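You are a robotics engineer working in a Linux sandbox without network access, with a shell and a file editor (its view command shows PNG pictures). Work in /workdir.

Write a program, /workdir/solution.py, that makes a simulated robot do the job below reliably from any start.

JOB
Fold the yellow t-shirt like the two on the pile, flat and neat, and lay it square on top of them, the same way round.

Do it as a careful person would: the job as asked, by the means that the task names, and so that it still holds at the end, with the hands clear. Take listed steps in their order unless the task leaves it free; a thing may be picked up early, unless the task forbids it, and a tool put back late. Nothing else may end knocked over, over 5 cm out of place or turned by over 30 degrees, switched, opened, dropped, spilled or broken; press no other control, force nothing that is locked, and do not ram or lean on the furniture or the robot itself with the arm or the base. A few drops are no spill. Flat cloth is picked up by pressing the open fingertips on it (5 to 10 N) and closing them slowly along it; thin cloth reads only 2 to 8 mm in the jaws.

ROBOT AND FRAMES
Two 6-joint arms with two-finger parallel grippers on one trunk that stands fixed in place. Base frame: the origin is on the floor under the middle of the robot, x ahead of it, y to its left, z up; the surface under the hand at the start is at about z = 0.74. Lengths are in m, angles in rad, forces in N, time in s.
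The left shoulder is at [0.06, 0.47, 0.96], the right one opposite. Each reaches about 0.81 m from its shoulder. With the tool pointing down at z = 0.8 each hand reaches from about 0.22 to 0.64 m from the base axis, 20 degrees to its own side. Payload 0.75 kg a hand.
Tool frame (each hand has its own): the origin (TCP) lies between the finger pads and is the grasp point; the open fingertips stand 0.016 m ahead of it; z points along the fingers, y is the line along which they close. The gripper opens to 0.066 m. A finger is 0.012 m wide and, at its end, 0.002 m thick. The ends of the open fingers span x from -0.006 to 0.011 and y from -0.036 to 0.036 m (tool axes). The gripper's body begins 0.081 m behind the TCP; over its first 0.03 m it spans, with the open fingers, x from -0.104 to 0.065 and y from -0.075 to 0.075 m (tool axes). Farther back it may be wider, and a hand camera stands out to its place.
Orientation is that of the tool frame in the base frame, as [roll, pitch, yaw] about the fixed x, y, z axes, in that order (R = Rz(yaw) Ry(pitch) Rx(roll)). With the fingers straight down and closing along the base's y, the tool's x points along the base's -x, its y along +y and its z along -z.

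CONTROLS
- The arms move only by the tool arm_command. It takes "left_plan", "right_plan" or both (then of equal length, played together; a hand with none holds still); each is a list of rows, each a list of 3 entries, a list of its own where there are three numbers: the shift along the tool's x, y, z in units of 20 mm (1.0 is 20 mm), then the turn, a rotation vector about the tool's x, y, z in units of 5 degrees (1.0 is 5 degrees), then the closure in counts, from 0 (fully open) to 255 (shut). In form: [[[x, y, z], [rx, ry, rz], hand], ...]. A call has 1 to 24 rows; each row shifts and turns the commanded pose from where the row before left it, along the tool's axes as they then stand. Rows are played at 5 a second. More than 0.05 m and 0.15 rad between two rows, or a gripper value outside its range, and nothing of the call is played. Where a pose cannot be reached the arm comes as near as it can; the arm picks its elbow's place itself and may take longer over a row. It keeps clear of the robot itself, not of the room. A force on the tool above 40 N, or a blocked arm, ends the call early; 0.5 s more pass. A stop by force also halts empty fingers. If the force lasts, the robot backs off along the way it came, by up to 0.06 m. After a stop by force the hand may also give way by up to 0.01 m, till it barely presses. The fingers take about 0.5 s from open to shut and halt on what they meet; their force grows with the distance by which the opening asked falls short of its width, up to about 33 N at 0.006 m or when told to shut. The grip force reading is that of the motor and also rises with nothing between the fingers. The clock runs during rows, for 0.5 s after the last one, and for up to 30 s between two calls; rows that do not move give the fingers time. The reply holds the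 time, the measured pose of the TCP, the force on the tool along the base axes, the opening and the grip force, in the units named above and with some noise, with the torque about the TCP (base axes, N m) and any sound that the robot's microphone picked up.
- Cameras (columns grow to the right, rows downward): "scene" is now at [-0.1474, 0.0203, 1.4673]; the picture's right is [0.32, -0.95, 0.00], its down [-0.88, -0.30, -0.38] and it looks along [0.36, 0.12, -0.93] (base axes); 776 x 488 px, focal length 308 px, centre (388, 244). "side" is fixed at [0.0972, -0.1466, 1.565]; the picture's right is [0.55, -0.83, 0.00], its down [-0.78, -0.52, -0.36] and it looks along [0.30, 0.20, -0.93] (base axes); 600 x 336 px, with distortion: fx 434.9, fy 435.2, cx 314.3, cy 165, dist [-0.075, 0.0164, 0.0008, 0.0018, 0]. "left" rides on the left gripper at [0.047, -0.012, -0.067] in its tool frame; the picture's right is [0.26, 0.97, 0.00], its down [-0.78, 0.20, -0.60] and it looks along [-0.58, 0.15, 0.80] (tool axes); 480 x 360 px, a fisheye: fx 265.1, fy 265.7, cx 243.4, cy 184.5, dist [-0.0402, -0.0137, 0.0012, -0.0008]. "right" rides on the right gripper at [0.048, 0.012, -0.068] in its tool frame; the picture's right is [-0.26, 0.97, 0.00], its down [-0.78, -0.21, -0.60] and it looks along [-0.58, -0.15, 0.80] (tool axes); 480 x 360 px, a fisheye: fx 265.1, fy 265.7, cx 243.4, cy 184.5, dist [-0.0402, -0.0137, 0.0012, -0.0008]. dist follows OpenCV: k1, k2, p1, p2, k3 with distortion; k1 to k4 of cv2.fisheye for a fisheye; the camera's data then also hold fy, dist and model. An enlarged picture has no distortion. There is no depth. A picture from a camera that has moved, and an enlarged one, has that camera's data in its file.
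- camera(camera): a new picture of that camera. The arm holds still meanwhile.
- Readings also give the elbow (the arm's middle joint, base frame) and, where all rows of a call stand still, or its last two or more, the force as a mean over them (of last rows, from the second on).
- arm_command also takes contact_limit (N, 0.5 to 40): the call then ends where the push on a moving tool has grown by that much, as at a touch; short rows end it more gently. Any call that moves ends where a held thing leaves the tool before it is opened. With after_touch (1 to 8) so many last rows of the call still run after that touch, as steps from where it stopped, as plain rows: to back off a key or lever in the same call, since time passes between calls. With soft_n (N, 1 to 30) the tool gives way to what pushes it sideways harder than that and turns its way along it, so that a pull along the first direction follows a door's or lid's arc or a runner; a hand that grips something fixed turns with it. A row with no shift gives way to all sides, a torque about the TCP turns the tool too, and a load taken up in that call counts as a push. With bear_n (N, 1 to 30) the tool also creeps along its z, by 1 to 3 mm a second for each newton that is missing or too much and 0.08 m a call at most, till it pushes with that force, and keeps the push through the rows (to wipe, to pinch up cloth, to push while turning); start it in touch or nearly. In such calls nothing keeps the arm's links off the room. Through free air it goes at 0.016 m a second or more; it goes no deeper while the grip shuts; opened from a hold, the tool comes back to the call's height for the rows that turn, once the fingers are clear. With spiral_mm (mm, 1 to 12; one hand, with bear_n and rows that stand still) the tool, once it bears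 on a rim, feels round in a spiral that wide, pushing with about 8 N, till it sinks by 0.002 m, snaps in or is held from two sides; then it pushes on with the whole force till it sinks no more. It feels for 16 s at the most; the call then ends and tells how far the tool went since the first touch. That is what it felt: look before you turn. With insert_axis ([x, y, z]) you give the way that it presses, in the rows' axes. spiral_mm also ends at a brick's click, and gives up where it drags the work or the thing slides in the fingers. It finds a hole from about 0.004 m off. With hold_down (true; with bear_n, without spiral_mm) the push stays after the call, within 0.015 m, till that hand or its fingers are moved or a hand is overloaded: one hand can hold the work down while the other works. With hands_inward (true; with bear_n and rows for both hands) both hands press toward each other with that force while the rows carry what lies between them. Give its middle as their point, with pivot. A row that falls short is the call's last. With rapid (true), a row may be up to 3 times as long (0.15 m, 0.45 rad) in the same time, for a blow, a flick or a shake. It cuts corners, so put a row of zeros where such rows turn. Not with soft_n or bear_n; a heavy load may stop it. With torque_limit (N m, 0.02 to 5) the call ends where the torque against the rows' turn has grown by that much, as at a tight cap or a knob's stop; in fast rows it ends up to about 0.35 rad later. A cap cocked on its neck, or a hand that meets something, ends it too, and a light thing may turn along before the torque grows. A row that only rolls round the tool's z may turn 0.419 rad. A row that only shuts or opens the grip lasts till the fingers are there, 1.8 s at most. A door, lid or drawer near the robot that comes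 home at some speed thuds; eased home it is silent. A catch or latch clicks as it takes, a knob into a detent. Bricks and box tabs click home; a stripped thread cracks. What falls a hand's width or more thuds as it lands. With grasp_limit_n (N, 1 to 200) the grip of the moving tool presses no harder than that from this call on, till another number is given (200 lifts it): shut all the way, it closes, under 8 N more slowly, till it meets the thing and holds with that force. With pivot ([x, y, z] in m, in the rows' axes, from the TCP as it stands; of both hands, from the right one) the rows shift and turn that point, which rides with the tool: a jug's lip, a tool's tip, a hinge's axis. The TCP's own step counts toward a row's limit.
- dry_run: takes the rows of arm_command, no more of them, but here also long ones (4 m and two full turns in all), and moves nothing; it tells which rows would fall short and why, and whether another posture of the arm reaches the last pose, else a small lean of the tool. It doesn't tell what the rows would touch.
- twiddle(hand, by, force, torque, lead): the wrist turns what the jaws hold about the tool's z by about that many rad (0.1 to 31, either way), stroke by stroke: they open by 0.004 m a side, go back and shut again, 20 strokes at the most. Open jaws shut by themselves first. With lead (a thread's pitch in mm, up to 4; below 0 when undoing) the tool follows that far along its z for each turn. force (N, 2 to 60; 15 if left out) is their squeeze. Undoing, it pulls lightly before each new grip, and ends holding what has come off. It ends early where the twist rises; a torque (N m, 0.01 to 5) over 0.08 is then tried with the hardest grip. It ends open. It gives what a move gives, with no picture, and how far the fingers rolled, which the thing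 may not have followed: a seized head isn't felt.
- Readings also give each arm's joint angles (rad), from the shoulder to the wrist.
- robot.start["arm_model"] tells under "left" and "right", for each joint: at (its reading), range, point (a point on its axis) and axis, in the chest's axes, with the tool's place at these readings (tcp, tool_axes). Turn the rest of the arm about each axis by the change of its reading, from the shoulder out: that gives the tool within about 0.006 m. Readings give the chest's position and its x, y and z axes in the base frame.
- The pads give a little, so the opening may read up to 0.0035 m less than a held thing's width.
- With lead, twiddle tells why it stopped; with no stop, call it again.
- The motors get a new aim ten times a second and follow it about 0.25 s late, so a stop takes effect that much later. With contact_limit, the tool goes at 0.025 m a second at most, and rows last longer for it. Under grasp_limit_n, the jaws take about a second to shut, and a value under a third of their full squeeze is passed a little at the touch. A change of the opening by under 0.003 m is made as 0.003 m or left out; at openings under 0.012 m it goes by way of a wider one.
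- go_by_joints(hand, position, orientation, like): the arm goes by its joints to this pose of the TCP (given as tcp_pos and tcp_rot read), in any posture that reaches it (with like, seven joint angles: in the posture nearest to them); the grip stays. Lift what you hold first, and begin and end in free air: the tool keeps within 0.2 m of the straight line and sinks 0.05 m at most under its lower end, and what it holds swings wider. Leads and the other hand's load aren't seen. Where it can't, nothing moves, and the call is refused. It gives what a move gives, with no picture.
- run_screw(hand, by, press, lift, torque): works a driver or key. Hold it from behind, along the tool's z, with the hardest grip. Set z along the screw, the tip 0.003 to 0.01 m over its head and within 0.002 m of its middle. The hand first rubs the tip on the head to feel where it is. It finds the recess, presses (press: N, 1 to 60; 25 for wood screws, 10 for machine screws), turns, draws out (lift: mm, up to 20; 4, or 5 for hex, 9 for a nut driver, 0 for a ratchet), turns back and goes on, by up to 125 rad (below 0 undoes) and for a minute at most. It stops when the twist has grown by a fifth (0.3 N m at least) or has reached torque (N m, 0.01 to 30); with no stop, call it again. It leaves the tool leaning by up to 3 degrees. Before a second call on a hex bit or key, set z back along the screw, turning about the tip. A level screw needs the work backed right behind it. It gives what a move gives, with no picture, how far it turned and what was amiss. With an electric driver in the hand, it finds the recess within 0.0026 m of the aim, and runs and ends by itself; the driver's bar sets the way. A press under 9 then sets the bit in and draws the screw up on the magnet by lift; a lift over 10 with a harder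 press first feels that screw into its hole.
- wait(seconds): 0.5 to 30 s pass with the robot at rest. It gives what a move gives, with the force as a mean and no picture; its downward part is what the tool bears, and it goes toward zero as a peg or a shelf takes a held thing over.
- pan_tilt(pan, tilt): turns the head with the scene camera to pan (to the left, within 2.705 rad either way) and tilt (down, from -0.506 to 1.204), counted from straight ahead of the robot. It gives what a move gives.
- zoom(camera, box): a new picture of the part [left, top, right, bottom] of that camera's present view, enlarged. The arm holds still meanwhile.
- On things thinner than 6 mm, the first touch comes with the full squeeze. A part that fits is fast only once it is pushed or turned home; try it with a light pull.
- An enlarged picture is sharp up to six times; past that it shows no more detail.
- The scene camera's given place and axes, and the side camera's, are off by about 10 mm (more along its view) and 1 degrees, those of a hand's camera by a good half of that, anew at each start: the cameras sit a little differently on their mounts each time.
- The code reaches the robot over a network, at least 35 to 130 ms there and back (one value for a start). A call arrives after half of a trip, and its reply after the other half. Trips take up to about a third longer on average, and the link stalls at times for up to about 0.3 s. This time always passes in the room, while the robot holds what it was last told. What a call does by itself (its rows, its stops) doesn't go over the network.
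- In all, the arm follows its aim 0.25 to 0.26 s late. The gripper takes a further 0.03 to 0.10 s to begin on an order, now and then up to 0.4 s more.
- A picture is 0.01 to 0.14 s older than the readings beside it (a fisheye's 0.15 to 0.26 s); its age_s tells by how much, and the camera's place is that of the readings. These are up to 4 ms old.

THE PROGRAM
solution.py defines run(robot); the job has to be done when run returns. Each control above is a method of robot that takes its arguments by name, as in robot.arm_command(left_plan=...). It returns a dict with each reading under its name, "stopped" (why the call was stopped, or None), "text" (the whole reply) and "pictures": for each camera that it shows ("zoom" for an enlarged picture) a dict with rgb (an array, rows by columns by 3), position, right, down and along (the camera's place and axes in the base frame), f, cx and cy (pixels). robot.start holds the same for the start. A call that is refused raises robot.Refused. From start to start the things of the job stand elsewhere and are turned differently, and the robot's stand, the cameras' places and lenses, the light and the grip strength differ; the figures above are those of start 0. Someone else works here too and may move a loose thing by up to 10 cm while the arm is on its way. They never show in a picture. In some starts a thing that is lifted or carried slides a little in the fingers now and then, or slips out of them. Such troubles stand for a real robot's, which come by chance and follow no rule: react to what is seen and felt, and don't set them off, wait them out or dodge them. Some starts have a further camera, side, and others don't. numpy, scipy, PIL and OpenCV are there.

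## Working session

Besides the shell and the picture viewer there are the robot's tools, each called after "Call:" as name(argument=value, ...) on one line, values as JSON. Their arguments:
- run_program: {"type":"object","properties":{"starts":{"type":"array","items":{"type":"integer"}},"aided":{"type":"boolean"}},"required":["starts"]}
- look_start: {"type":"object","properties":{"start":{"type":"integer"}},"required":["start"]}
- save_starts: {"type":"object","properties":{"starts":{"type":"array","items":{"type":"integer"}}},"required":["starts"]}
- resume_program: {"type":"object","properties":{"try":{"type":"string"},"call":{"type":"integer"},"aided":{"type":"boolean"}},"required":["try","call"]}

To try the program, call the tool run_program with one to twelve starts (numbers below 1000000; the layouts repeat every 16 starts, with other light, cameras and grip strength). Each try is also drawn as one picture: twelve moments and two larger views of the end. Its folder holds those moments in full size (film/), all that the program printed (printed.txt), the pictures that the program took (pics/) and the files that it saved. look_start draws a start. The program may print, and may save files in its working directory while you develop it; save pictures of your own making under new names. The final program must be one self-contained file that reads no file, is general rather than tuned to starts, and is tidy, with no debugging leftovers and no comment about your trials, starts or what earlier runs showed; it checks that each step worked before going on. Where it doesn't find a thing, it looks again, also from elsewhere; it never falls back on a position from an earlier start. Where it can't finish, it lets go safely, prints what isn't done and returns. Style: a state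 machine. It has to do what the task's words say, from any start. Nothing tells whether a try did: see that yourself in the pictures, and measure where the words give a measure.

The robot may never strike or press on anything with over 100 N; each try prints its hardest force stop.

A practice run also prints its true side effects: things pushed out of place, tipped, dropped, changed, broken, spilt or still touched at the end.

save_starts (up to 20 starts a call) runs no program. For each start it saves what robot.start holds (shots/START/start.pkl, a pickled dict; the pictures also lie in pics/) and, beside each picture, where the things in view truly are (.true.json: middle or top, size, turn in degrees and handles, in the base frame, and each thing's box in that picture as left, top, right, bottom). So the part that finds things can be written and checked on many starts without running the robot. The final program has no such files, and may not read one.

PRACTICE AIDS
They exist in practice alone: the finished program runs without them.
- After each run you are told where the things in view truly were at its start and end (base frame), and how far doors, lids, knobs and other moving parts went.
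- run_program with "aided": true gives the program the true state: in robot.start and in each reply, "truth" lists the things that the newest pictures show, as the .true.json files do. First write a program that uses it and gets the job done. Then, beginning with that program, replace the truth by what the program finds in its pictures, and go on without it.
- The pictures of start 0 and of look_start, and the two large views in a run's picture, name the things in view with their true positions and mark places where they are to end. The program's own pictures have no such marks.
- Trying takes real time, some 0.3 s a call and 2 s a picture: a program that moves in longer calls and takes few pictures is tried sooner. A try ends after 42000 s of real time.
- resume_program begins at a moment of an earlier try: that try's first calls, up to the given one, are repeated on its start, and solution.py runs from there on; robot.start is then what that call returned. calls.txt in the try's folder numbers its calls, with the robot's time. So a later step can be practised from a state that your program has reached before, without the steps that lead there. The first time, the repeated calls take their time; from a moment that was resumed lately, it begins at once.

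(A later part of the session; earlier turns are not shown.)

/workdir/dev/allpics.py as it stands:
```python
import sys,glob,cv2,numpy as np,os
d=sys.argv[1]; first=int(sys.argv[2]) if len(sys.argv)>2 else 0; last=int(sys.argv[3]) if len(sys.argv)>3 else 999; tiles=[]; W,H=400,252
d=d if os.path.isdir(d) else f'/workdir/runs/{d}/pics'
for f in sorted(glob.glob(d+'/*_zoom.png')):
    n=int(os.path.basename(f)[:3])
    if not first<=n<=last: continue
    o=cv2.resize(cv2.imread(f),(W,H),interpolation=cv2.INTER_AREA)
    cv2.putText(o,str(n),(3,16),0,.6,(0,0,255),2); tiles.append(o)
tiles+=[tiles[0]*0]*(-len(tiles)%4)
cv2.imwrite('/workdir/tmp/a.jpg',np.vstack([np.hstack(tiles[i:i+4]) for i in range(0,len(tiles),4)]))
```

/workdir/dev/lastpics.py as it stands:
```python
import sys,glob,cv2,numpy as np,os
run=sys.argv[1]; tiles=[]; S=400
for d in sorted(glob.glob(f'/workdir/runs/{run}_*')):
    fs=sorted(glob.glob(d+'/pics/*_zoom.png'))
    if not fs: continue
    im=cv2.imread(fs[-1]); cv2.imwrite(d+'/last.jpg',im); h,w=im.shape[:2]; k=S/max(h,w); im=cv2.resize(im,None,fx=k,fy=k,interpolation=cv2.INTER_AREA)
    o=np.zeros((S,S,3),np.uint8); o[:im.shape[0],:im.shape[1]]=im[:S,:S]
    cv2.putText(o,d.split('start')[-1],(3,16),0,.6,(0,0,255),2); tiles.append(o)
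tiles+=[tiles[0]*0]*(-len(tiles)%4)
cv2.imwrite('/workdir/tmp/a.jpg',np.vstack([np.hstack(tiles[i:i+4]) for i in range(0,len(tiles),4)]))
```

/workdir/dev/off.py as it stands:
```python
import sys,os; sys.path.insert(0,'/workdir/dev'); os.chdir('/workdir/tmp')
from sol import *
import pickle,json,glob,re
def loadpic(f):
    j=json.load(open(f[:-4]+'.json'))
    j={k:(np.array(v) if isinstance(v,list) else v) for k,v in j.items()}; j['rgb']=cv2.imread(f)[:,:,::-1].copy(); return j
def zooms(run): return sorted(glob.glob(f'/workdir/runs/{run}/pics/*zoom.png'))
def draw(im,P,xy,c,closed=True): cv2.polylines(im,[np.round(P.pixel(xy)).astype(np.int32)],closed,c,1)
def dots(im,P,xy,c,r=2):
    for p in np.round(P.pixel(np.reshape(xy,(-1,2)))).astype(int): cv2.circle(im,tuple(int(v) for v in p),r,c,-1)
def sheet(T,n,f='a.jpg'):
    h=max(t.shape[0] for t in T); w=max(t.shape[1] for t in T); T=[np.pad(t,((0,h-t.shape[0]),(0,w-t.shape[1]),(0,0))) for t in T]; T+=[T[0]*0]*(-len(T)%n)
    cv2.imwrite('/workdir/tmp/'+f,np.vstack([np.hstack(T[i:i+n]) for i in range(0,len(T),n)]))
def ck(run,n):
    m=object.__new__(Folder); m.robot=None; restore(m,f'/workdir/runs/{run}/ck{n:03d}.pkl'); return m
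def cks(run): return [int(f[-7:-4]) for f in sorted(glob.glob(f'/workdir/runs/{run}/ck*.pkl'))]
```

```bash
cd /workdir; cd dev; python3 meas.py 093; cd ..; cp tmp/a.jpg tmp/meas093.jpg; python3 dev/lastpics.py 093; cp tmp/a.jpg tmp/last093.jpg
```

```text
093_start338 no packet
093_start339 pile [180. 195.] size [-1. 20.] low [0. 2.] high [-1. 22.] out 10 turn 2 print [ 19. -17.] collar [   0. -113.]
093_start340 no packet
093_start341 no packet
093_start342 no packet
093_start343 pile [173. 188.] size [15.  8.] low [-12.  -2.] high [3. 6.] out 4 turn 2 print [  6. -27.] collar [  11. -106.]
093_start344 pile [173. 188.] size [-7. 24.] low [17. -4.] high [10. 20.] out 4 turn -6 print [ -9. -31.] collar [ -17. -111.]
093_start345 pile [170. 183.] size [5. 2.] low [-2. -2.] high [3. 0.] out 6 turn -0 print [ 17. -19.] collar [  -1. -101.]
093_start346 no packet
093_start347 pile [170. 183.] size [12. 12.] low [-5.  0.] high [ 7. 12.] out 9 turn 1 print [  6. -21.] collar [  -1. -108.]
093_start348 no packet
093_start349 no packet
```

View /workdir/tmp/last093.jpg

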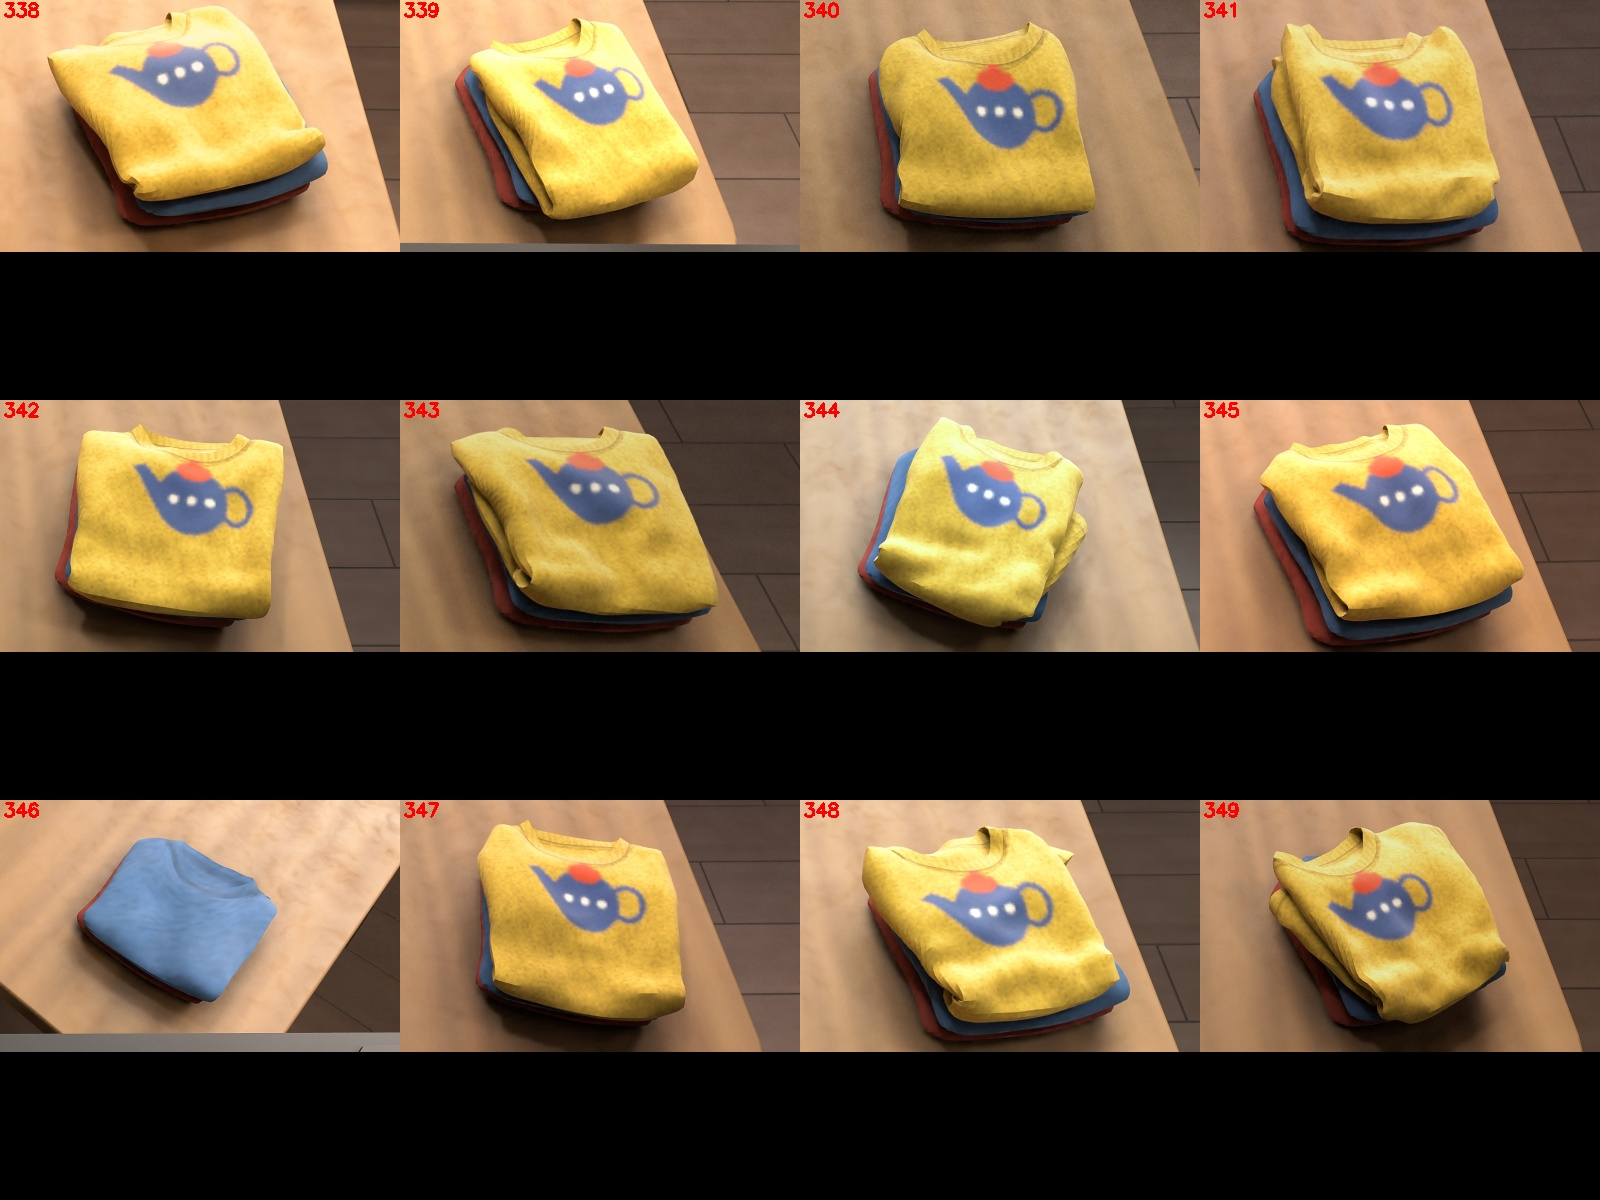

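```bash
cd /workdir; cat dev/meas.py; python3 dev/allpics.py 093_start349; cp tmp/a.jpg tmp/b349.jpg; ls runs/093_start349/pics | head -50; cat runs/093_start349/printed.txt
```

```text
"""measures the packets of a final-build run from its pictures: python3 meas.py RUN"""
from off import *
T=[]
for d in sorted(glob.glob(f'/workdir/runs/{sys.argv[1]}_*')):
    run=d.split('/')[-1]; Z=zooms(run)
    if not Z: continue
    pile=None; packet=None
    for a,b in zip(Z,Z[1:]):
        wide=View(loadpic(a))
        if wide.focal>700: continue
        nxt=[f for f in Z if f>a][:2]
        rough=find_pile(wide,[.5,0],.65,.003)
        if rough:
            for f in nxt:
                v=View(loadpic(f)); c=v.place(np.array(v.rgb.shape[1::-1])/2,.03)
                if v.focal>700 and np.linalg.norm(c-rough.frame.origin)<.06:
                    p=find_pile(v,rough.frame.origin,.17,.00125)
                    if p and p.size.prod()>.031: pile=p; packet=None
        elif pile and packet is None:
            h=PILE_HEIGHT+PACKET_HEIGHT/2
            try: S=Shirt(Plan(View(loadpic(b)),pile.frame.origin,.16,.00125,h))
            except NotFound: continue
            if S.area>.02 and np.linalg.norm(S.centre-pile.frame.origin)<.06: packet=Box(true_outline(S.plan,S.outline,PACKET_HEIGHT),pile.frame.v); SS=S
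    if packet is None: print(run,'no packet'); continue
    low,high=extent_of(packet.outline,pile.frame)-extent_of(pile.outline,pile.frame)
    out=-depth_in(packet.corners(),packet.outline).min(); f=pile.frame
    col=SS.collar(Frame(f.world([0,-.1]),f.v))
    print(run,'pile',(1000*pile.size).round(),'size',(1000*(high-low)).round(),'low',(1000*low).round(),'high',(1000*high).round(),f'out {out*1000:.0f} turn {np.degrees(wrap(angle_of(packet.frame.v)-angle_of(f.v))):.0f}','print',(1000*packet.frame.local(SS.print_centre)).round(),'collar',(1000*packet.frame.local(col.frame.origin)).round())
    im=SS.plan.rgb.copy(); draw(im,SS.plan,pile.outline,(0,0,255)); draw(im,SS.plan,packet.outline,(255,0,0)); im=cv2.resize(im,None,fx=1.5,fy=1.5)[:,:,::-1].copy(); cv2.putText(im,run[9:],(3,16),0,.6,(0,0,255),2); T.append(im)
sheet(T,4)
000_left.json
000_left.png
000_right.json
000_right.png
000_scene.json
000_scene.png
000_side.json
000_side.png
003_scene.json
003_scene.png
004_zoom.json
004_zoom.png
006_zoom.json
006_zoom.png
008_zoom.json
008_zoom.png
011_zoom.json
011_zoom.png
012_zoom.json
012_zoom.png
013_zoom.json
013_zoom.png
015_zoom.json
015_zoom.png
033_zoom.json
033_zoom.png
034_zoom.json
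034_zoom.png
036_zoom.json
036_zoom.png
038_zoom.json
038_zoom.png
059_zoom.json
059_zoom.png
060_zoom.json
060_zoom.png
061_zoom.json
061_zoom.png
063_zoom.json
063_zoom.png
076_zoom.json
076_zoom.png
077_zoom.json
077_zoom.png
090_zoom.json
090_zoom.png
091_zoom.json
091_zoom.png
Not done: the shirt on the pile is not folded neatly.
```

View /workdir/tmp/b349.jpg

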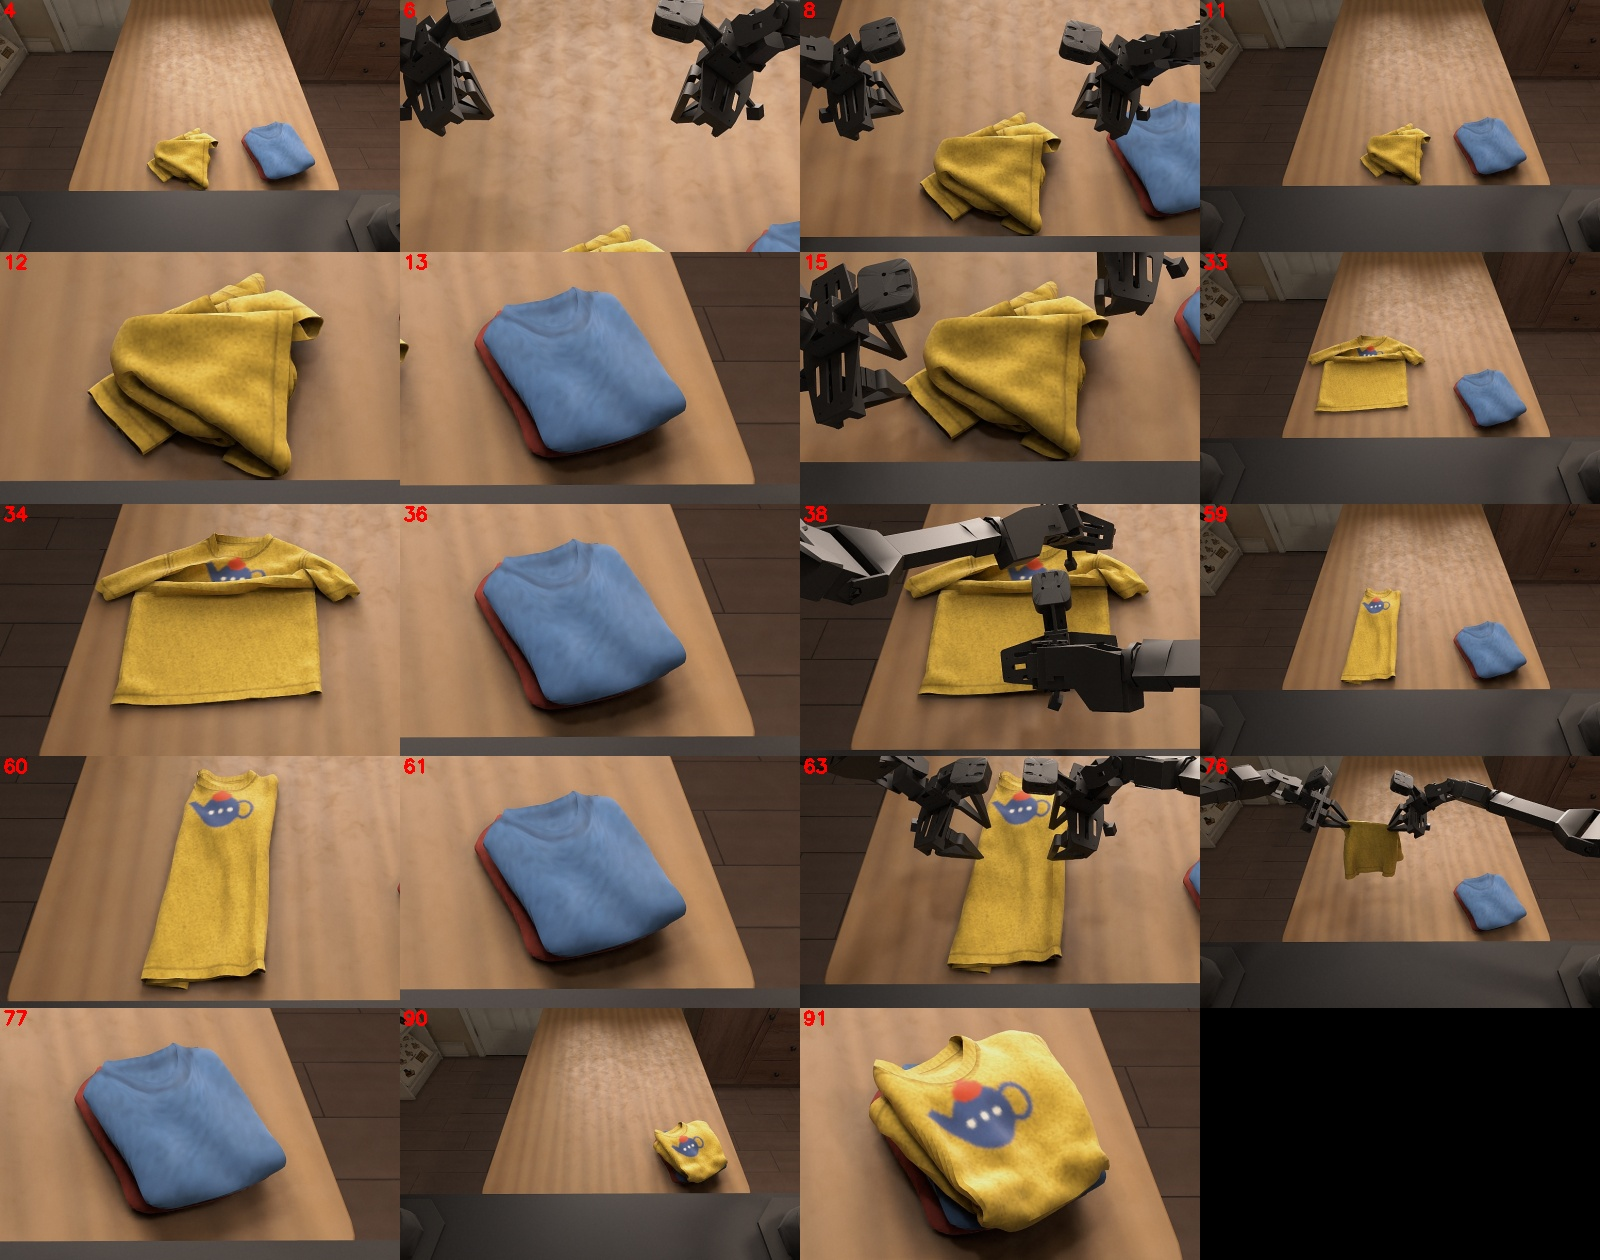

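```bash
cd /workdir; cat dev/src/f_machine.py
```

```text
# ---------------------------------------------------------------- the job

PARKED = {"left": Waypoint(at([0.24, 0.5], 0.27), tool_rotation(-0.7, 0.3)),
          "right": Waypoint(at([0.24, -0.5], 0.27), tool_rotation(0.7, 0.3))}
HEAD_POSES = ((0.0, 0.85), (0.0, 1.0), (-0.25, 0.9), (0.25, 0.9))
PRESS_FORCE = 12.0                              # how hard a pinching hand presses
PRESS_DEPTHS = (0.006, 0.011)                   # and how far under the table it may aim for that
RETRY_ROLLS = (0.0, 0.06, -0.06, 0.11)          # a pinch misses where the hand leans and one finger stays in the air
SLEEVE_SPAN = 0.39
DEEP_PLEAT = 0.095                              # so much shorter, a laid shirt may hide a pleat under its shoulders
STRIP_WIDTHS = (0.142, 0.171)                   # between which a good strip's width lies
RETUCKED_WIDER = 0.005                          # so much wider may a strip be each time that it is tucked again
# How far the hands pitch inward for a strip's width: that keeps its tucked sides from swinging out.
TOE_IN = ((0.147, 0.17), (0.15, 0.6))
SIZE_TOLERANCE, STICKING_TOLERANCE = 0.025, 0.015
MOST_FAILURES, MOST_OPENINGS, MOST_TUCKS, MOST_PUSHES = 8, 10, 5, 3


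def letting_go(tip, way, sweep=0.025, opening=0.022):
    """Waypoints that open the fingers a little, stroke the pinched edge flat along way, and rise."""
    return [Waypoint(tip + np.r_[way * sweep * share, rise], None, opening)
            for share, rise in ((0.15, 0.0), (0.45, 0.0), (0.8, 0.0), (1.0, 0.01), (1.0, 0.04), (1.0, 0.08))]


class Folder:
    """The state machine: each state is a method that returns the next one."""

    def __init__(self, robot):
        self.robot = robot
        self.arms = Arms(robot)
        self.head_poses, self.choices = itertools.cycle(HEAD_POSES), itertools.cycle((max, min))
        self.overview = self.correction = self.table = None
        self.pile = self.shift = self.home = None   # the pile, how it is to be slid, and where it stood before
        self.shirt = self.frame = self.collar = self.open_sides = self.ends = self.width = self.print_area = None
        self.spot = self.span = self.side = self.rots = None    # how the hands lay what they hold
        self.lookout = self.assess              # the state that looks again after a failure
        self.wanted = ()                        # the choices of grips that were out of reach
        self.failures = self.openings = self.tucks = self.pushes = 0
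        self.seemed_moved = self.was_drawn_out = self.tried_hem = self.held_pleat = False
        self.may_retuck = self.is_stacked = False
        self.undone = "the shirt is not folded"

    # ------------------------------------------------------------ looking

    def zoom(self, corners):
        """An enlarged picture that holds these points."""
        view = View(self.overview, self.correction)
        pixels = view.pixel(corners)
        limit = np.array(view.rgb.shape[1::-1]) - 1
        box = np.r_[np.clip(pixels.min(0), 0, limit - 20), np.clip(pixels.max(0), 20, limit)]
        picture = self.robot.zoom(camera="scene", box=[int(edge) for edge in box])["pictures"]["zoom"]
        return View(picture, self.correction)

    def zoom_on(self, centre, half, height=0.0):
        return self.zoom([at(centre + half * np.array([i, j]), height) for i in (-1, 1) for j in (-1, 1)])

    def zoom_on_table(self):
        return self.zoom([at([x, y], 0.0) for x, y in ((0.35, 0.66), (0.35, -0.66), (0.12, 0.0), (1.0, 0.0))])

    def park(self, hands=HANDS, opening=0.032):
        tips = {hand: self.arms.aim[hand].tip for hand in hands}
        for hand in filter(self.arms.is_twisted, hands):
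            self.lift(max(tips[hand][2] - TABLE_Z, 0.17), [hand])
            self.arms.go_by_joints(hand, PARKED[hand])
            tips[hand] = PARKED[hand].tip
        self.arms.move({hand: [Waypoint(at(tip, max(tip[2] - TABLE_Z, 0.1))), PARKED[hand]._replace(opening=opening)]
                        for hand, tip in tips.items()})

    def pile_in(self, wide):
        rough = find_pile(wide, [0.5, 0.0], 0.65, 0.003)
        return rough and find_pile(self.zoom_on(rough.frame.origin, 0.16, 0.03), rough.frame.origin, 0.17, 0.00125)

    def see_pile(self, wide):
        """Finds the pile anew, unless the shirt hides a part of it where it was last seen."""
        pile = self.pile_in(wide)
        if self.pile and depth_in(self.pile.corners(), self.shirt.outline).max() > 0:
            pile = pile if pile and (self.pile.size - pile.size).max() < 0.01 else self.pile
        if not pile:
            raise NotFound("the pile is not in view")
        self.pile, self.shift = pile, fetching_shift(self.table, pile)

    def look(self, height=0.004):
        """Takes the hands out of the way and finds the shirt anew."""
        self.park()
        wide = self.zoom_on_table()
        outline = Shirt(Plan(wide, [0.5, 0.0], 0.65, 0.004, height)).outline
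        centre, half = (outline.min(0) + outline.max(0)) / 2, np.ptp(outline, axis=0).max() / 2 + 0.05
        self.shirt = Shirt(Plan(self.zoom_on(centre, half - 0.02, height), centre, half, 0.00125, height))
        show(self)  #D
        return wide

    def see_packet(self):
        """The folded shirt as it lies on the pile."""
        self.look(PILE_HEIGHT + PACKET_HEIGHT / 2)
        return Box(true_outline(self.shirt.plan, self.shirt.outline, PACKET_HEIGHT), self.pile.frame.v)

    def sight_fingertips(self, wide, clearance, x, half):
        """Shows both shut hands to the camera against bare table, near x and half to each side."""
        middles = np.array([[x + dx, y] for dx in np.arange(0, 0.11, 0.02) for y in (0.03, 0.07, -0.02, -0.07, -0.12)])
        tips = np.array([[at(middle + [0, side * half], 0.12) for side in SIDES] for middle in middles])
        bare = np.minimum(clearance(wide.place(wide.pixel(tips), 0.0)).min(1), 0.06)
        reach = np.min([best_margin(hand, tips[:, i, :2], 0.0) for i, hand in enumerate(HANDS)], 0)
        tips = tips[(bare + np.minimum(reach - 0.02, 0) * 10).argmax()]
        self.arms.move({hand: [Waypoint(tip, tool_rotation(-side * 1.25, 0.6), 0.0)]
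                        for hand, side, tip in zip(HANDS, SIDES, tips)})
        view = self.zoom_on(tips.mean(0)[:2], half + 0.1, 0.12)
        pixels = {hand: find_fingertip(view, self.arms.measured(hand)) for hand in HANDS}
        return [(hand, self.arms.measured(hand).tip, view.picture, pixel)
                for hand, pixel in pixels.items() if pixel is not None]

    # ------------------------------------------------------------ handling

    def for_both(self, grips):
        """Two grips, each given to the hand that is better placed for it."""
        choices = [dict(zip(HANDS, order)) for order in (grips, grips[::-1])]
        choices = [c for c in choices if (c["left"].meet - c["right"].meet)[1] > -0.03]
        rated = [(choose_postures(choice, self.pile), choice) for choice in choices]
        rated = [(cost_of(postures.values()), choice) for postures, choice in rated if postures]
        if not rated:
            raise OutOfReach(*choices)
        return min(rated, key=lambda item: item[0])[1]

    def pinch(self, grips):
        """Pinches up the cloth, after a last look that it still lies there."""
        chosen = choose_postures(grips, self.pile)
        if not chosen:
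            raise OutOfReach(grips)
        log("   pinch", *[f"{h} meet {grips[h].meet} place {p.place} cost {p.cost:.2f} fingers {p.rot.apply(UP)} y {p.rot.apply([0, 1, 0])}" for h, p in chosen.items()])  #D
        self.arms.move({hand: [Waypoint(at(place, 0.09), rot, grips[hand].width), Waypoint(at(place, 0.045), rot)]
                        for hand, (_, place, rot) in chosen.items()})
        old = self.shirt.plan
        self.seemed_moved = not self.seemed_moved and self.shirt.has_moved(
            Plan(self.zoom_on(old.centre, old.half), old.centre, old.half, 0.002, old.height))
        if self.seemed_moved:
            raise StepFailed("the shirt seems to have been moved")
        drift = {hand: 0.7 * self.arms.lag(hand)[:2] for hand in grips}
        strokes = dict.fromkeys(grips)
        for retry, roll in enumerate(RETRY_ROLLS):
            shifts = {hand: retry * grips[hand].step - drift[hand] for hand in strokes
                      if not self.arms.holds(hand, grips[hand].least)}
            if not shifts:
                break
            if retry:
                log("   RETRY", list(shifts))  #D
                rots = {hand: Rotation.from_rotvec(np.r_[left_of(grips[hand].across), 0.0] * roll) * chosen[hand].rot
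                        for hand in shifts}
                self.press({hand: strokes[hand][::-1] for hand in shifts}, 0.016)
                self.arms.move({hand: [Waypoint(None, rot, grips[hand].width)] for hand, rot in rots.items()})
            self.touch_down({hand: at(chosen[hand].place + shift, grips[hand].width / 2 * np.sin(grips[hand].roll))
                             for hand, shift in shifts.items()})
            log("   roll", *[f"{h} {np.degrees(self.arms.measured(h).rot.apply([0, 1, 0])[2] * np.sign(self.arms.measured(h).rot.apply([0, 1, 0])[:2] @ grips[h].across)):.1f} T{self.arms.reading[h + '_ft_torque']}" for h in shifts])  #D
            strokes = {hand: self.shutting(hand, grips[hand].meet + shift, grips[hand].roll)
                       for hand, shift in shifts.items()}
            self.press(strokes, 0.03)
        self.check_hold(grips)

    def touch_down(self, tips):
        """Lowers open fingers in small steps until each hand bears on the table."""
        arms = self.arms
        for rises in ((0.02, 0.012, 0.007), (0.002,), (-0.002,), (-0.007,), (-0.012,), (-0.017,)):
            with contextlib.suppress(StepFailed):
                arms.move({hand: [Waypoint(tip + rise * UP) for rise in rises] for hand, tip in tips.items()})
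            tips = {hand: tip for hand, tip in tips.items()
                    if rises[-1] > 0 and arms.lag(hand)[2] < 0.009 and arms.bearing(hand) < 9
                    or arms.height(hand) > 0.01 and arms.bearing(hand) < 3.5}

    def pressing_level(self, hand):
        """The height to aim for so that a hand that has touched down presses; the less low, the stiffer the arm."""
        lag, bearing = self.arms.lag(hand)[2], self.arms.bearing(hand)
        depth = np.clip(PRESS_FORCE * max(lag, 0.003) / max(bearing, 1), *PRESS_DEPTHS)
        log(f"   depth {hand} {depth:.4f}")  #D
        return self.arms.height(hand) - max(depth, lag + 0.001 * (6 - max(bearing, 0)))

    def shutting(self, hand, meet, roll):
        """Waypoints that press the fingertips down and shut them toward meet."""
        start, _, opening = self.arms.aim[hand]
        level, sinking = self.pressing_level(hand), opening / 2 * np.sin(roll) - 0.003
        return [Waypoint(at(meet * share + start[:2] * (1 - share), level - sinking * share),
                         opening=opening * (1 - share))
                for share in (0.0, 0.0, 0.0, 0.2, 0.4, 0.6, 0.8, 1.0)]

    def press(self, strokes, height):
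        """Plays strokes along the table and rises; where the force gets too high, the rest is played more lightly."""
        for relief in (0.0, 0.003, 0.006):
            with contextlib.suppress(StepFailed):
                return self.arms.move({hand: [point._replace(tip=point.tip + relief * UP) for point in stroke]
                                       + [Waypoint(at(stroke[-1].tip, height))] for hand, stroke in strokes.items()})
            done = min(np.argmin([abs(point.opening - self.arms.measured(hand).opening) for point in stroke])
                       for hand, stroke in strokes.items())
            strokes = {hand: stroke[done:] for hand, stroke in strokes.items()}
        raise StepFailed("the fingers could not be pressed on the cloth")

    def slide(self, hand, path):
        """Presses the open fingertips on the cloth and takes it along through poses, each given as (place, rot)."""
        place, rot = path[0]
        self.arms.move({hand: [Waypoint(at(place, 0.11), rot, 0.06), Waypoint(at(place, 0.045))]})
        self.touch_down({hand: at(place, 0.0)})
        level = self.pressing_level(hand) + 0.002
        self.arms.move({hand: [Waypoint(at(place, level), rot) for place, rot in path]}, 0.08)
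        self.lift(0.1, [hand])

    def check_hold(self, hands=HANDS):
        for hand in hands:
            if not self.arms.holds(hand):
                raise StepFailed(f"the {hand} hand holds no cloth")

    def lift(self, height, hands=HANDS):
        self.arms.move({hand: [Waypoint(at(self.arms.aim[hand].tip, height))] for hand in hands})

    def let_go(self, ways, **how):
        self.arms.move({hand: letting_go(self.arms.aim[hand].tip, way, **how) for hand, way in ways.items()})

    def carry(self, path, hands=HANDS):
        """The hands, their span apart across the spot's axis, go through (v, height) along it."""
        spot, routes = self.spot, {}
        for (hand, side), own in zip(sides_for(spot.v).items(), SIDES):
            rot = tool_rotation(angle_of(-side * spot.u) + own * 0.17, 0.35)
            routes[hand] = [Waypoint(at(spot.world([side * self.span / 2, v]), height), rot) for v, height in path]
        self.arms.move({hand: routes[hand] for hand in hands})

    def along_crease(self, path, speed=0.24):
        """The hands at the crease's ends go through (u, height), each given for both or for each of them."""
        routes = {}
        for i, (hand, end) in enumerate(zip(self.rots, (-1, 1))):
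            v = CREASE_MIDDLE + end * self.span / 2
            own = [[np.broadcast_to(value, 2)[i] for value in point] for point in path]
            routes[hand] = [Waypoint(at(self.spot.world([self.side * u, v]), height), self.rots[hand])
                            for u, height in own]
        self.arms.move(routes, speed)
        self.check_hold()

    def let_go_crease(self):
        outward = 1.5 * self.side * self.spot.u
        self.let_go({hand: unit(outward + end * self.spot.v) for hand, end in zip(self.rots, (-1, 1))})

    def hold_fold(self, frame, path, speed=0.24, slope=0.0):
        """The hands at the fold go through (v, height) in a frame; slope is how much too high the left one runs."""
        turn = Rotation.from_rotvec(UP * wrap(angle_of(frame.v) - angle_of(self.frame.v)))
        routes = {}
        for (hand, rot), own in zip(self.rots.items(), SIDES):
            u = sides_for(frame.v)[hand] * self.span / 2
            tips = [at(frame.world([u, v]), height - own * slope / 2) for v, height in path]
            routes[hand] = [Waypoint(tip, swung(hand, tip, turn * rot)) for tip in tips]
        self.arms.move(routes, speed)

    def lift_fold(self):
        self.lookout = self.assess
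        self.hold_fold(self.frame, [(HALF_LENGTH, 0.15), (HALF_LENGTH, 0.27)])
        keep(self.zoom_on(self.frame.world([0, .2]), 0.14, 0.17).rgb, "packet")  #D

    def lay_fold(self, frame, level, lookout):
< truncated lines 252-498 >
...self.shirt.collar(self.frame); log("   strip collar", collar.score, self.frame.local(collar.frame.origin), "print", self.frame.local(self.shirt.print_centre))  #D
        if length < LENGTH - 0.05 or self.width > 2 * HALF_WIDTH - 0.05 or not self.shirt.shows_print:
            return self.assess
        bumps = max(from_line(edge).max() for edge in edges)
        off_middle = abs(self.frame.local(self.shirt.print_centre)[0] - PRINT_OFFSET)
        log(f"   bumps {bumps:.3f} off middle {off_middle:.3f}")  #D
        taper = np.ptp(edges.sum(0)); log(f"   taper {taper:.3f}")  #D
        widest = STRIP_WIDTHS[1] + RETUCKED_WIDER * (self.tucks - 1)
        is_good = (STRIP_WIDTHS[0] < self.width < widest and np.ptp(edges.sum(0)) < 0.035
                   and bumps < 0.015 and off_middle < 0.025)
        is_good = is_good and self.tucks >= globals().get("FORCE_TUCKS", 0)  #D
        if self.may_retuck and not is_good:
            return self.hang_by_edge
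        self.may_retuck = False
        return self.fetch_pile if np.linalg.norm(self.shift) > 0.01 and self.pushes < MOST_PUSHES else self.take_strip

    def hang_by_edge(self):
        """Takes a crooked strip at both ends of one long edge; where it cannot, the strip stays as it is."""
        if self.take_lengthwise(SIDES, self.edge_grips, unfolding_spot, 0.2):
            return self.unfold_side
        self.may_retuck = False
        return self.check_strip

    def unfold_side(self):
        """Lets the strip hang from its edge, so that the other side falls open, and lays it down so."""
        self.span = self.arms.span() + 0.03
        self.lift(0.08)
        self.along_crease([(-0.04, 0.22), UNFOLD[0]])
        self.along_crease(UNFOLD[1:], 0.18)
        self.lookout = self.check_side
        self.let_go_crease()
        return self.check_side

    def check_side(self):
        """Sees whether that side lies open and straight; its edge, the collar and the print vote on the middle."""
        self.see_pile(self.look())
        side, frame = -self.side, Box(self.shirt.outline, self.spot.v).frame
        hem = self.shirt.end_edge(frame, 1, 0.0)
        edge = self.shirt.side_edge(frame, side, hem - 0.16, hem - 0.04)
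        self.frame = Frame(frame.world([side * (np.median(edge) - HALF_WIDTH), hem - LENGTH]), frame.v)
        collar, score = self.shirt.collar(self.frame)
        middles = self.frame.local([self.frame.origin, collar.origin, self.shirt.print_centre])[:, 0]
        self.collar = Frame(self.frame.world([np.median(middles), 0.0]), frame.v)
        log("   side", (1000 * edge).round(), "collar", score, middles, "area", self.shirt.area)  #D
        if score > 0.005 and self.shirt.shows_print and np.ptp(edge) < 0.025:
            self.open_sides = [side]
            return self.hang_by_crease
        return self.assess

    # ------------------------------------------------------------ states: stacking

    def fetch_pile(self):
        """Slides the pile to where both hands reach over it."""
        self.home = self.home or self.pile.frame
        self.push_pile(Frame(self.pile.frame.origin + self.shift, self.pile.frame.v))
        return self.check_strip

    def take_strip(self):
        """Takes the strip by both sides at half its length."""
        frame, grips = self.frame, {}
        for slack in (FOLD_SLACK, 2 * FOLD_SLACK):
            for hand, side in sides_for(frame.v).items():
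                u = side * (self.shirt.side_edge(frame, side, HALF_LENGTH - 0.01, HALF_LENGTH + 0.01).mean() - 0.023)
                grips[hand] = fold_grip(frame.world([u, HALF_LENGTH]), frame.v, -side * frame.u, slack)
            if choose_postures(grips, self.pile):
                break
        self.pinch(grips)
        self.span = np.linalg.norm(grips["left"].meet - grips["right"].meet) + 0.012
        toe_in = -np.r_[frame.v, 0.0] * np.interp(self.width, *TOE_IN)
        self.rots = {hand: Rotation.from_rotvec(side * toe_in) * self.arms.aim[hand].rot
                     for hand, side in sides_for(frame.v).items()}
        return self.lay_on_pile if both_reach(self.pile) else self.lay_on_table

    def lay_on_table(self):
        """Folds the strip in half on the table, where only one hand reaches the pile."""
        self.spot = packet_spot(self.table, self.pile, self.frame)
        self.lift_fold()
        self.lay_fold(self.spot, 0.0, self.check_packet)
        return self.check_packet

    def check_packet(self):
        """Measures the folded shirt on the table, and sees whether its fold faces the pile's collar."""
        self.see_pile(self.look(PACKET_HEIGHT / 2))
        packet, pile = Box(true_outline(self.shirt.plan, self.shirt.outline, PACKET_HEIGHT), self.spot.v), self.pile
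        log("   packet", packet.size, pile.frame.local(packet.frame.origin), packet.frame.v, "spot", self.spot.origin, self.spot.v)  #D
        if np.abs(packet.size - pile.size).max() > 0.06 or not self.shirt.shows_print:
            return self.assess
        self.frame = packet.frame
        off_place = np.linalg.norm(pile.frame.local(packet.frame.origin) + [0.0, BESIDE_PILE])
        is_ready = off_place < 0.03 and packet.frame.v @ pile.frame.v > 0.95
        return self.draw_on_pile if is_ready or self.pushes >= MOST_PUSHES else self.slide_packet

    def slide_packet(self):
        """Slides the folded shirt round the pile to that place, under the open fingertips of one hand."""
        hand, frames = nearer_hand(self.pile.frame.origin), way_round(self.pile, self.frame)
        lead = 0.03 * unit(frames[0].local(frames[1].origin))
        middle = frames[len(frames) // 2]
        yaw = azimuth(hand, middle.origin) - angle_of(middle.v)
        self.pushes, self.spot = self.pushes + 1, frames[-1]
        self.slide(hand, [(frame.world(lead), tool_rotation(yaw + angle_of(frame.v), 0.4)) for frame in frames])
        return self.check_packet

    def draw_on_pile(self):
        """Takes the folded shirt by the middle of its fold and draws it onto the pile; hanging, it would pleat."""
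        pile, hand = self.pile.frame, nearer_hand(self.pile.frame.origin)
        frame = Frame(self.frame.origin, pile.v)
        u = np.mean([side * self.shirt.side_edge(frame, side, 0.02, 0.06) for side in SIDES])
        self.pinch({hand: packet_grip(frame.world([u, self.shirt.end_edge(frame, 1, u)]), frame.v)})
        self.lift(0.07, [hand])
        self.arms.move({hand: [Waypoint(at(pile.world([0.0, v]), PILE_HEIGHT + height)) for v, height in DRAW]}, 0.12)
        keep(self.zoom_on(pile.origin, 0.15, 0.06).rgb, "laid")  #D
        self.check_hold([hand])
        self.lookout = self.check_pile
        self.let_go({hand: pile.v}, sweep=0.03, opening=0.04)
        return self.flatten

    def lay_on_pile(self):
        """Lifts the shirt, so that it hangs folded in half, and lays it on the pile where that is seen now."""
        self.lift_fold()
        seen = self.pile_in(self.zoom_on_table())
        if seen and np.abs(seen.size - self.pile.size).max() < 0.01 and seen.frame.v @ self.pile.frame.v > 0.8:
            log("   pile again", seen.frame.origin - self.pile.frame.origin)  #D
            if np.linalg.norm(seen.frame.origin - self.pile.frame.origin) > 0.015:
                self.pile = seen
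        self.lay_fold(self.pile.frame, PILE_HEIGHT, self.check_pile)
        return self.flatten

    def flatten(self):
        """Pats down the ridge that the fingers have left along the fold."""
        frame, hand = self.pile.frame, nearer_hand(self.pile.frame.origin)
        side = sides_for(frame.v)[hand]
        self.park(set(HANDS) - {hand})
        rot = tool_rotation(angle_of(-side * frame.u), STEEPEST_PITCH if both_reach(self.pile) else 0.3)
        pats = [Waypoint(at(frame.world([side * u, RIDGE]), PILE_HEIGHT + height), rot)
                for u in (0.06, -0.06, -0.025, 0.025) for height in (0.07, 0.009, 0.009, 0.07)]
        self.arms.move({hand: [Waypoint(pats[0].tip + 0.05 * UP, rot)]})
        self.arms.move({hand: pats}, 0.12)
        return self.check_pile

    def check_pile(self):
        """Measures the folded shirt against the pile."""
        packet, pile = self.see_packet(), self.pile
        low, high = extent_of(packet.outline, pile.frame) - extent_of(pile.outline, pile.frame)
        sticking_out = -depth_in(packet.corners(), packet.outline).min()
        log("   result size", high - low, "low", low, "high", high, "turn", np.degrees(wrap(angle_of(packet.frame.v) - angle_of(pile.frame.v))).round(), f"out {sticking_out:.3f}")  #D
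        log_packet(self)  #D
        off_middle = abs(packet.frame.local(self.shirt.print_centre)[0])
        self.is_stacked, self.undone = True, None
        if np.abs([low, high, high - low]).max() > SIZE_TOLERANCE:
            self.undone = "the folded shirt does not lie square on the pile"
        is_pleated = self.shirt.print_area < 0.8 * self.print_area
        log('   print', self.shirt.print_area / self.print_area)  #D
        if sticking_out > STICKING_TOLERANCE or is_pleated or off_middle > SIZE_TOLERANCE:
            self.undone = "the shirt on the pile is not folded neatly"
        return self.finish

    def finish(self):
        """Takes the hands away, once the pile stands where it stood."""
        self.lookout = self.finish
        if self.home:
            self.pushes = 0
            return self.return_pile
        self.park()
        return None

    def return_pile(self):
        """Slides the pile back, and again while it is seen beside its place."""
        home, self.home = self.home, None
        self.push_pile(home)
        if self.is_stacked:
            self.pile.frame = self.see_packet().frame
        else:
            self.see_pile(self.look())
        across, along = np.abs(self.pile.frame.local(home.origin))
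        log("   home", self.pile.frame.local(home.origin), np.degrees(wrap(angle_of(home.v) - angle_of(self.pile.frame.v))))  #D
        if across > max(0.025, along) and self.pushes < MOST_PUSHES:
            self.home = home
            return self.return_pile
        if np.hypot(across, along) > 0.05:
            self.undone = self.undone or "the pile is not back in its place"
        return self.finish

    # ------------------------------------------------------------ states: when a step has failed

    def slide_shirt(self):
        """Slides the shirt under the open fingertips of one hand: a heap by its middle, a flat one by its front."""
        shift = sliding_shift(self.wanted, self.shirt.outline, self.table, self.pile)
        log("   slide", shift)  #D
        if shift is None:
            return self.draw_out
        frame, options = Frame(self.shirt.centre, shift), []
        front = self.shirt.end_edge(frame, 1, 0.0) - 0.04 if self.shirt.area > 0.045 else 0.0
        for back, hand in itertools.product(np.arange(0, front + 0.06, 0.02), HANDS):
            place = frame.world([0.0, front - back])
            start, end = (postures_for(hand, loose_grip(xy, frame.u, frame.v), self.pile)
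                          for xy in (place, place + shift))
            if start and end:
                options.append((start[0].cost + end[0].cost + 40 * back, hand, start[0]))
        if not options:
            return self.draw_out
        _, hand, (_, place, rot) = min(options, key=lambda option: option[0])
        self.slide(hand, [(place, rot), (place + 1.1 * shift, rot)])
        return self.lookout

    def draw_out(self):
        """Lifts the shirt with one hand, by an end that this hand reaches well."""
        options = []
        for end, hand in itertools.product(self.shirt.outline[::8], HANDS):
            grip = edge_grip(end, self.shirt.way_out(end), 0.022)
            for posture in postures_for(hand, grip, self.pile)[:1]:
                options.append((posture.cost - 15 * np.linalg.norm(end - self.shirt.centre), hand, grip))
        if not options:
            raise GiveUp("the shirt lies beyond the reach of both hands, so it is not folded")
        _, hand, grip = min(options, key=lambda option: option[0])
        self.lookout = self.assess
        self.pinch({hand: grip})
        self.lift(0.15, [hand])
        return self.recover

    def recover(self):
        """Lays down slack what hangs from the hands, drawn out over the table; one hand, unless they stand abreast."""
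        hanging = [hand for hand in HANDS if self.arms.holds(hand) and self.arms.height(hand) > 0.1]
        if not hanging or not self.pile:
            return self.release
        self.spot = opening_spot(self.table, self.pile, SLEEVE_SPAN)
        ahead, abreast, _ = self.arms.aim["left"].tip - self.arms.aim["right"].tip
        if len(hanging) == 2 and abreast > abs(ahead):
            self.span = self.arms.span() - 0.04
            self.carry([(-0.27, 0.32), (-0.22, 0.2), (-0.06, 0.025)])
        else:
            holder = max(hanging, key=lambda hand: self.arms.aim[hand].tip[0])
            self.park(set(HANDS) - {holder})
            for span, place in ((-0.15, (-0.1, 0.36)), (SLEEVE_SPAN, (-0.06, 0.025))):
                self.span = span
                self.carry([place], [holder])
        return self.release

    def release(self):
        """Opens both hands, takes them away, and looks again unless too much has failed."""
        for hand, side in zip(HANDS, SIDES):
            tip = self.arms.aim[hand].tip + [0.0, 0.025 * side, 0.03]
            raised = at(tip, max(tip[2] - TABLE_Z, 0.15))
            with contextlib.suppress(StepFailed):
                self.arms.move({hand: [Waypoint(opening=0.032), Waypoint(tip), Waypoint(raised)]})
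        for hand in HANDS:
            self.arms.go_by_joints(hand, PARKED[hand])
        if self.failures >= MOST_FAILURES:
            return self.finish
        return self.lookout if self.table is not None else self.survey

    def run(self):
        state = self.survey
        state = getattr(self, 'first', state)  #D
        while state and self.failures < MOST_FAILURES + 3:
            try:
                checkpoint(self, state)  #D
                state = state()
            except GiveUp as reason:
                self.undone, state = str(reason), self.finish
            except Exception as failure:        # whatever it was, the hands have to let go safely
                log("   FAILED", failure, '' if isinstance(failure, StepFailed) else __import__('traceback').format_exc())  #D
                print(f"{state.__name__} failed: {failure}")
                self.failures += 1
                if isinstance(failure, NotFound):
                    self.table = None
                if isinstance(failure, OutOfReach) and self.failures < MOST_FAILURES:
                    self.wanted, state = failure.choices, self.slide_shirt
                else:
                    state = self.release if state == self.recover else self.recover
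        print(f"Not done: {self.undone}." if self.undone else "The shirt lies folded on the pile.")


def run(robot):
    Folder(robot).run()
```

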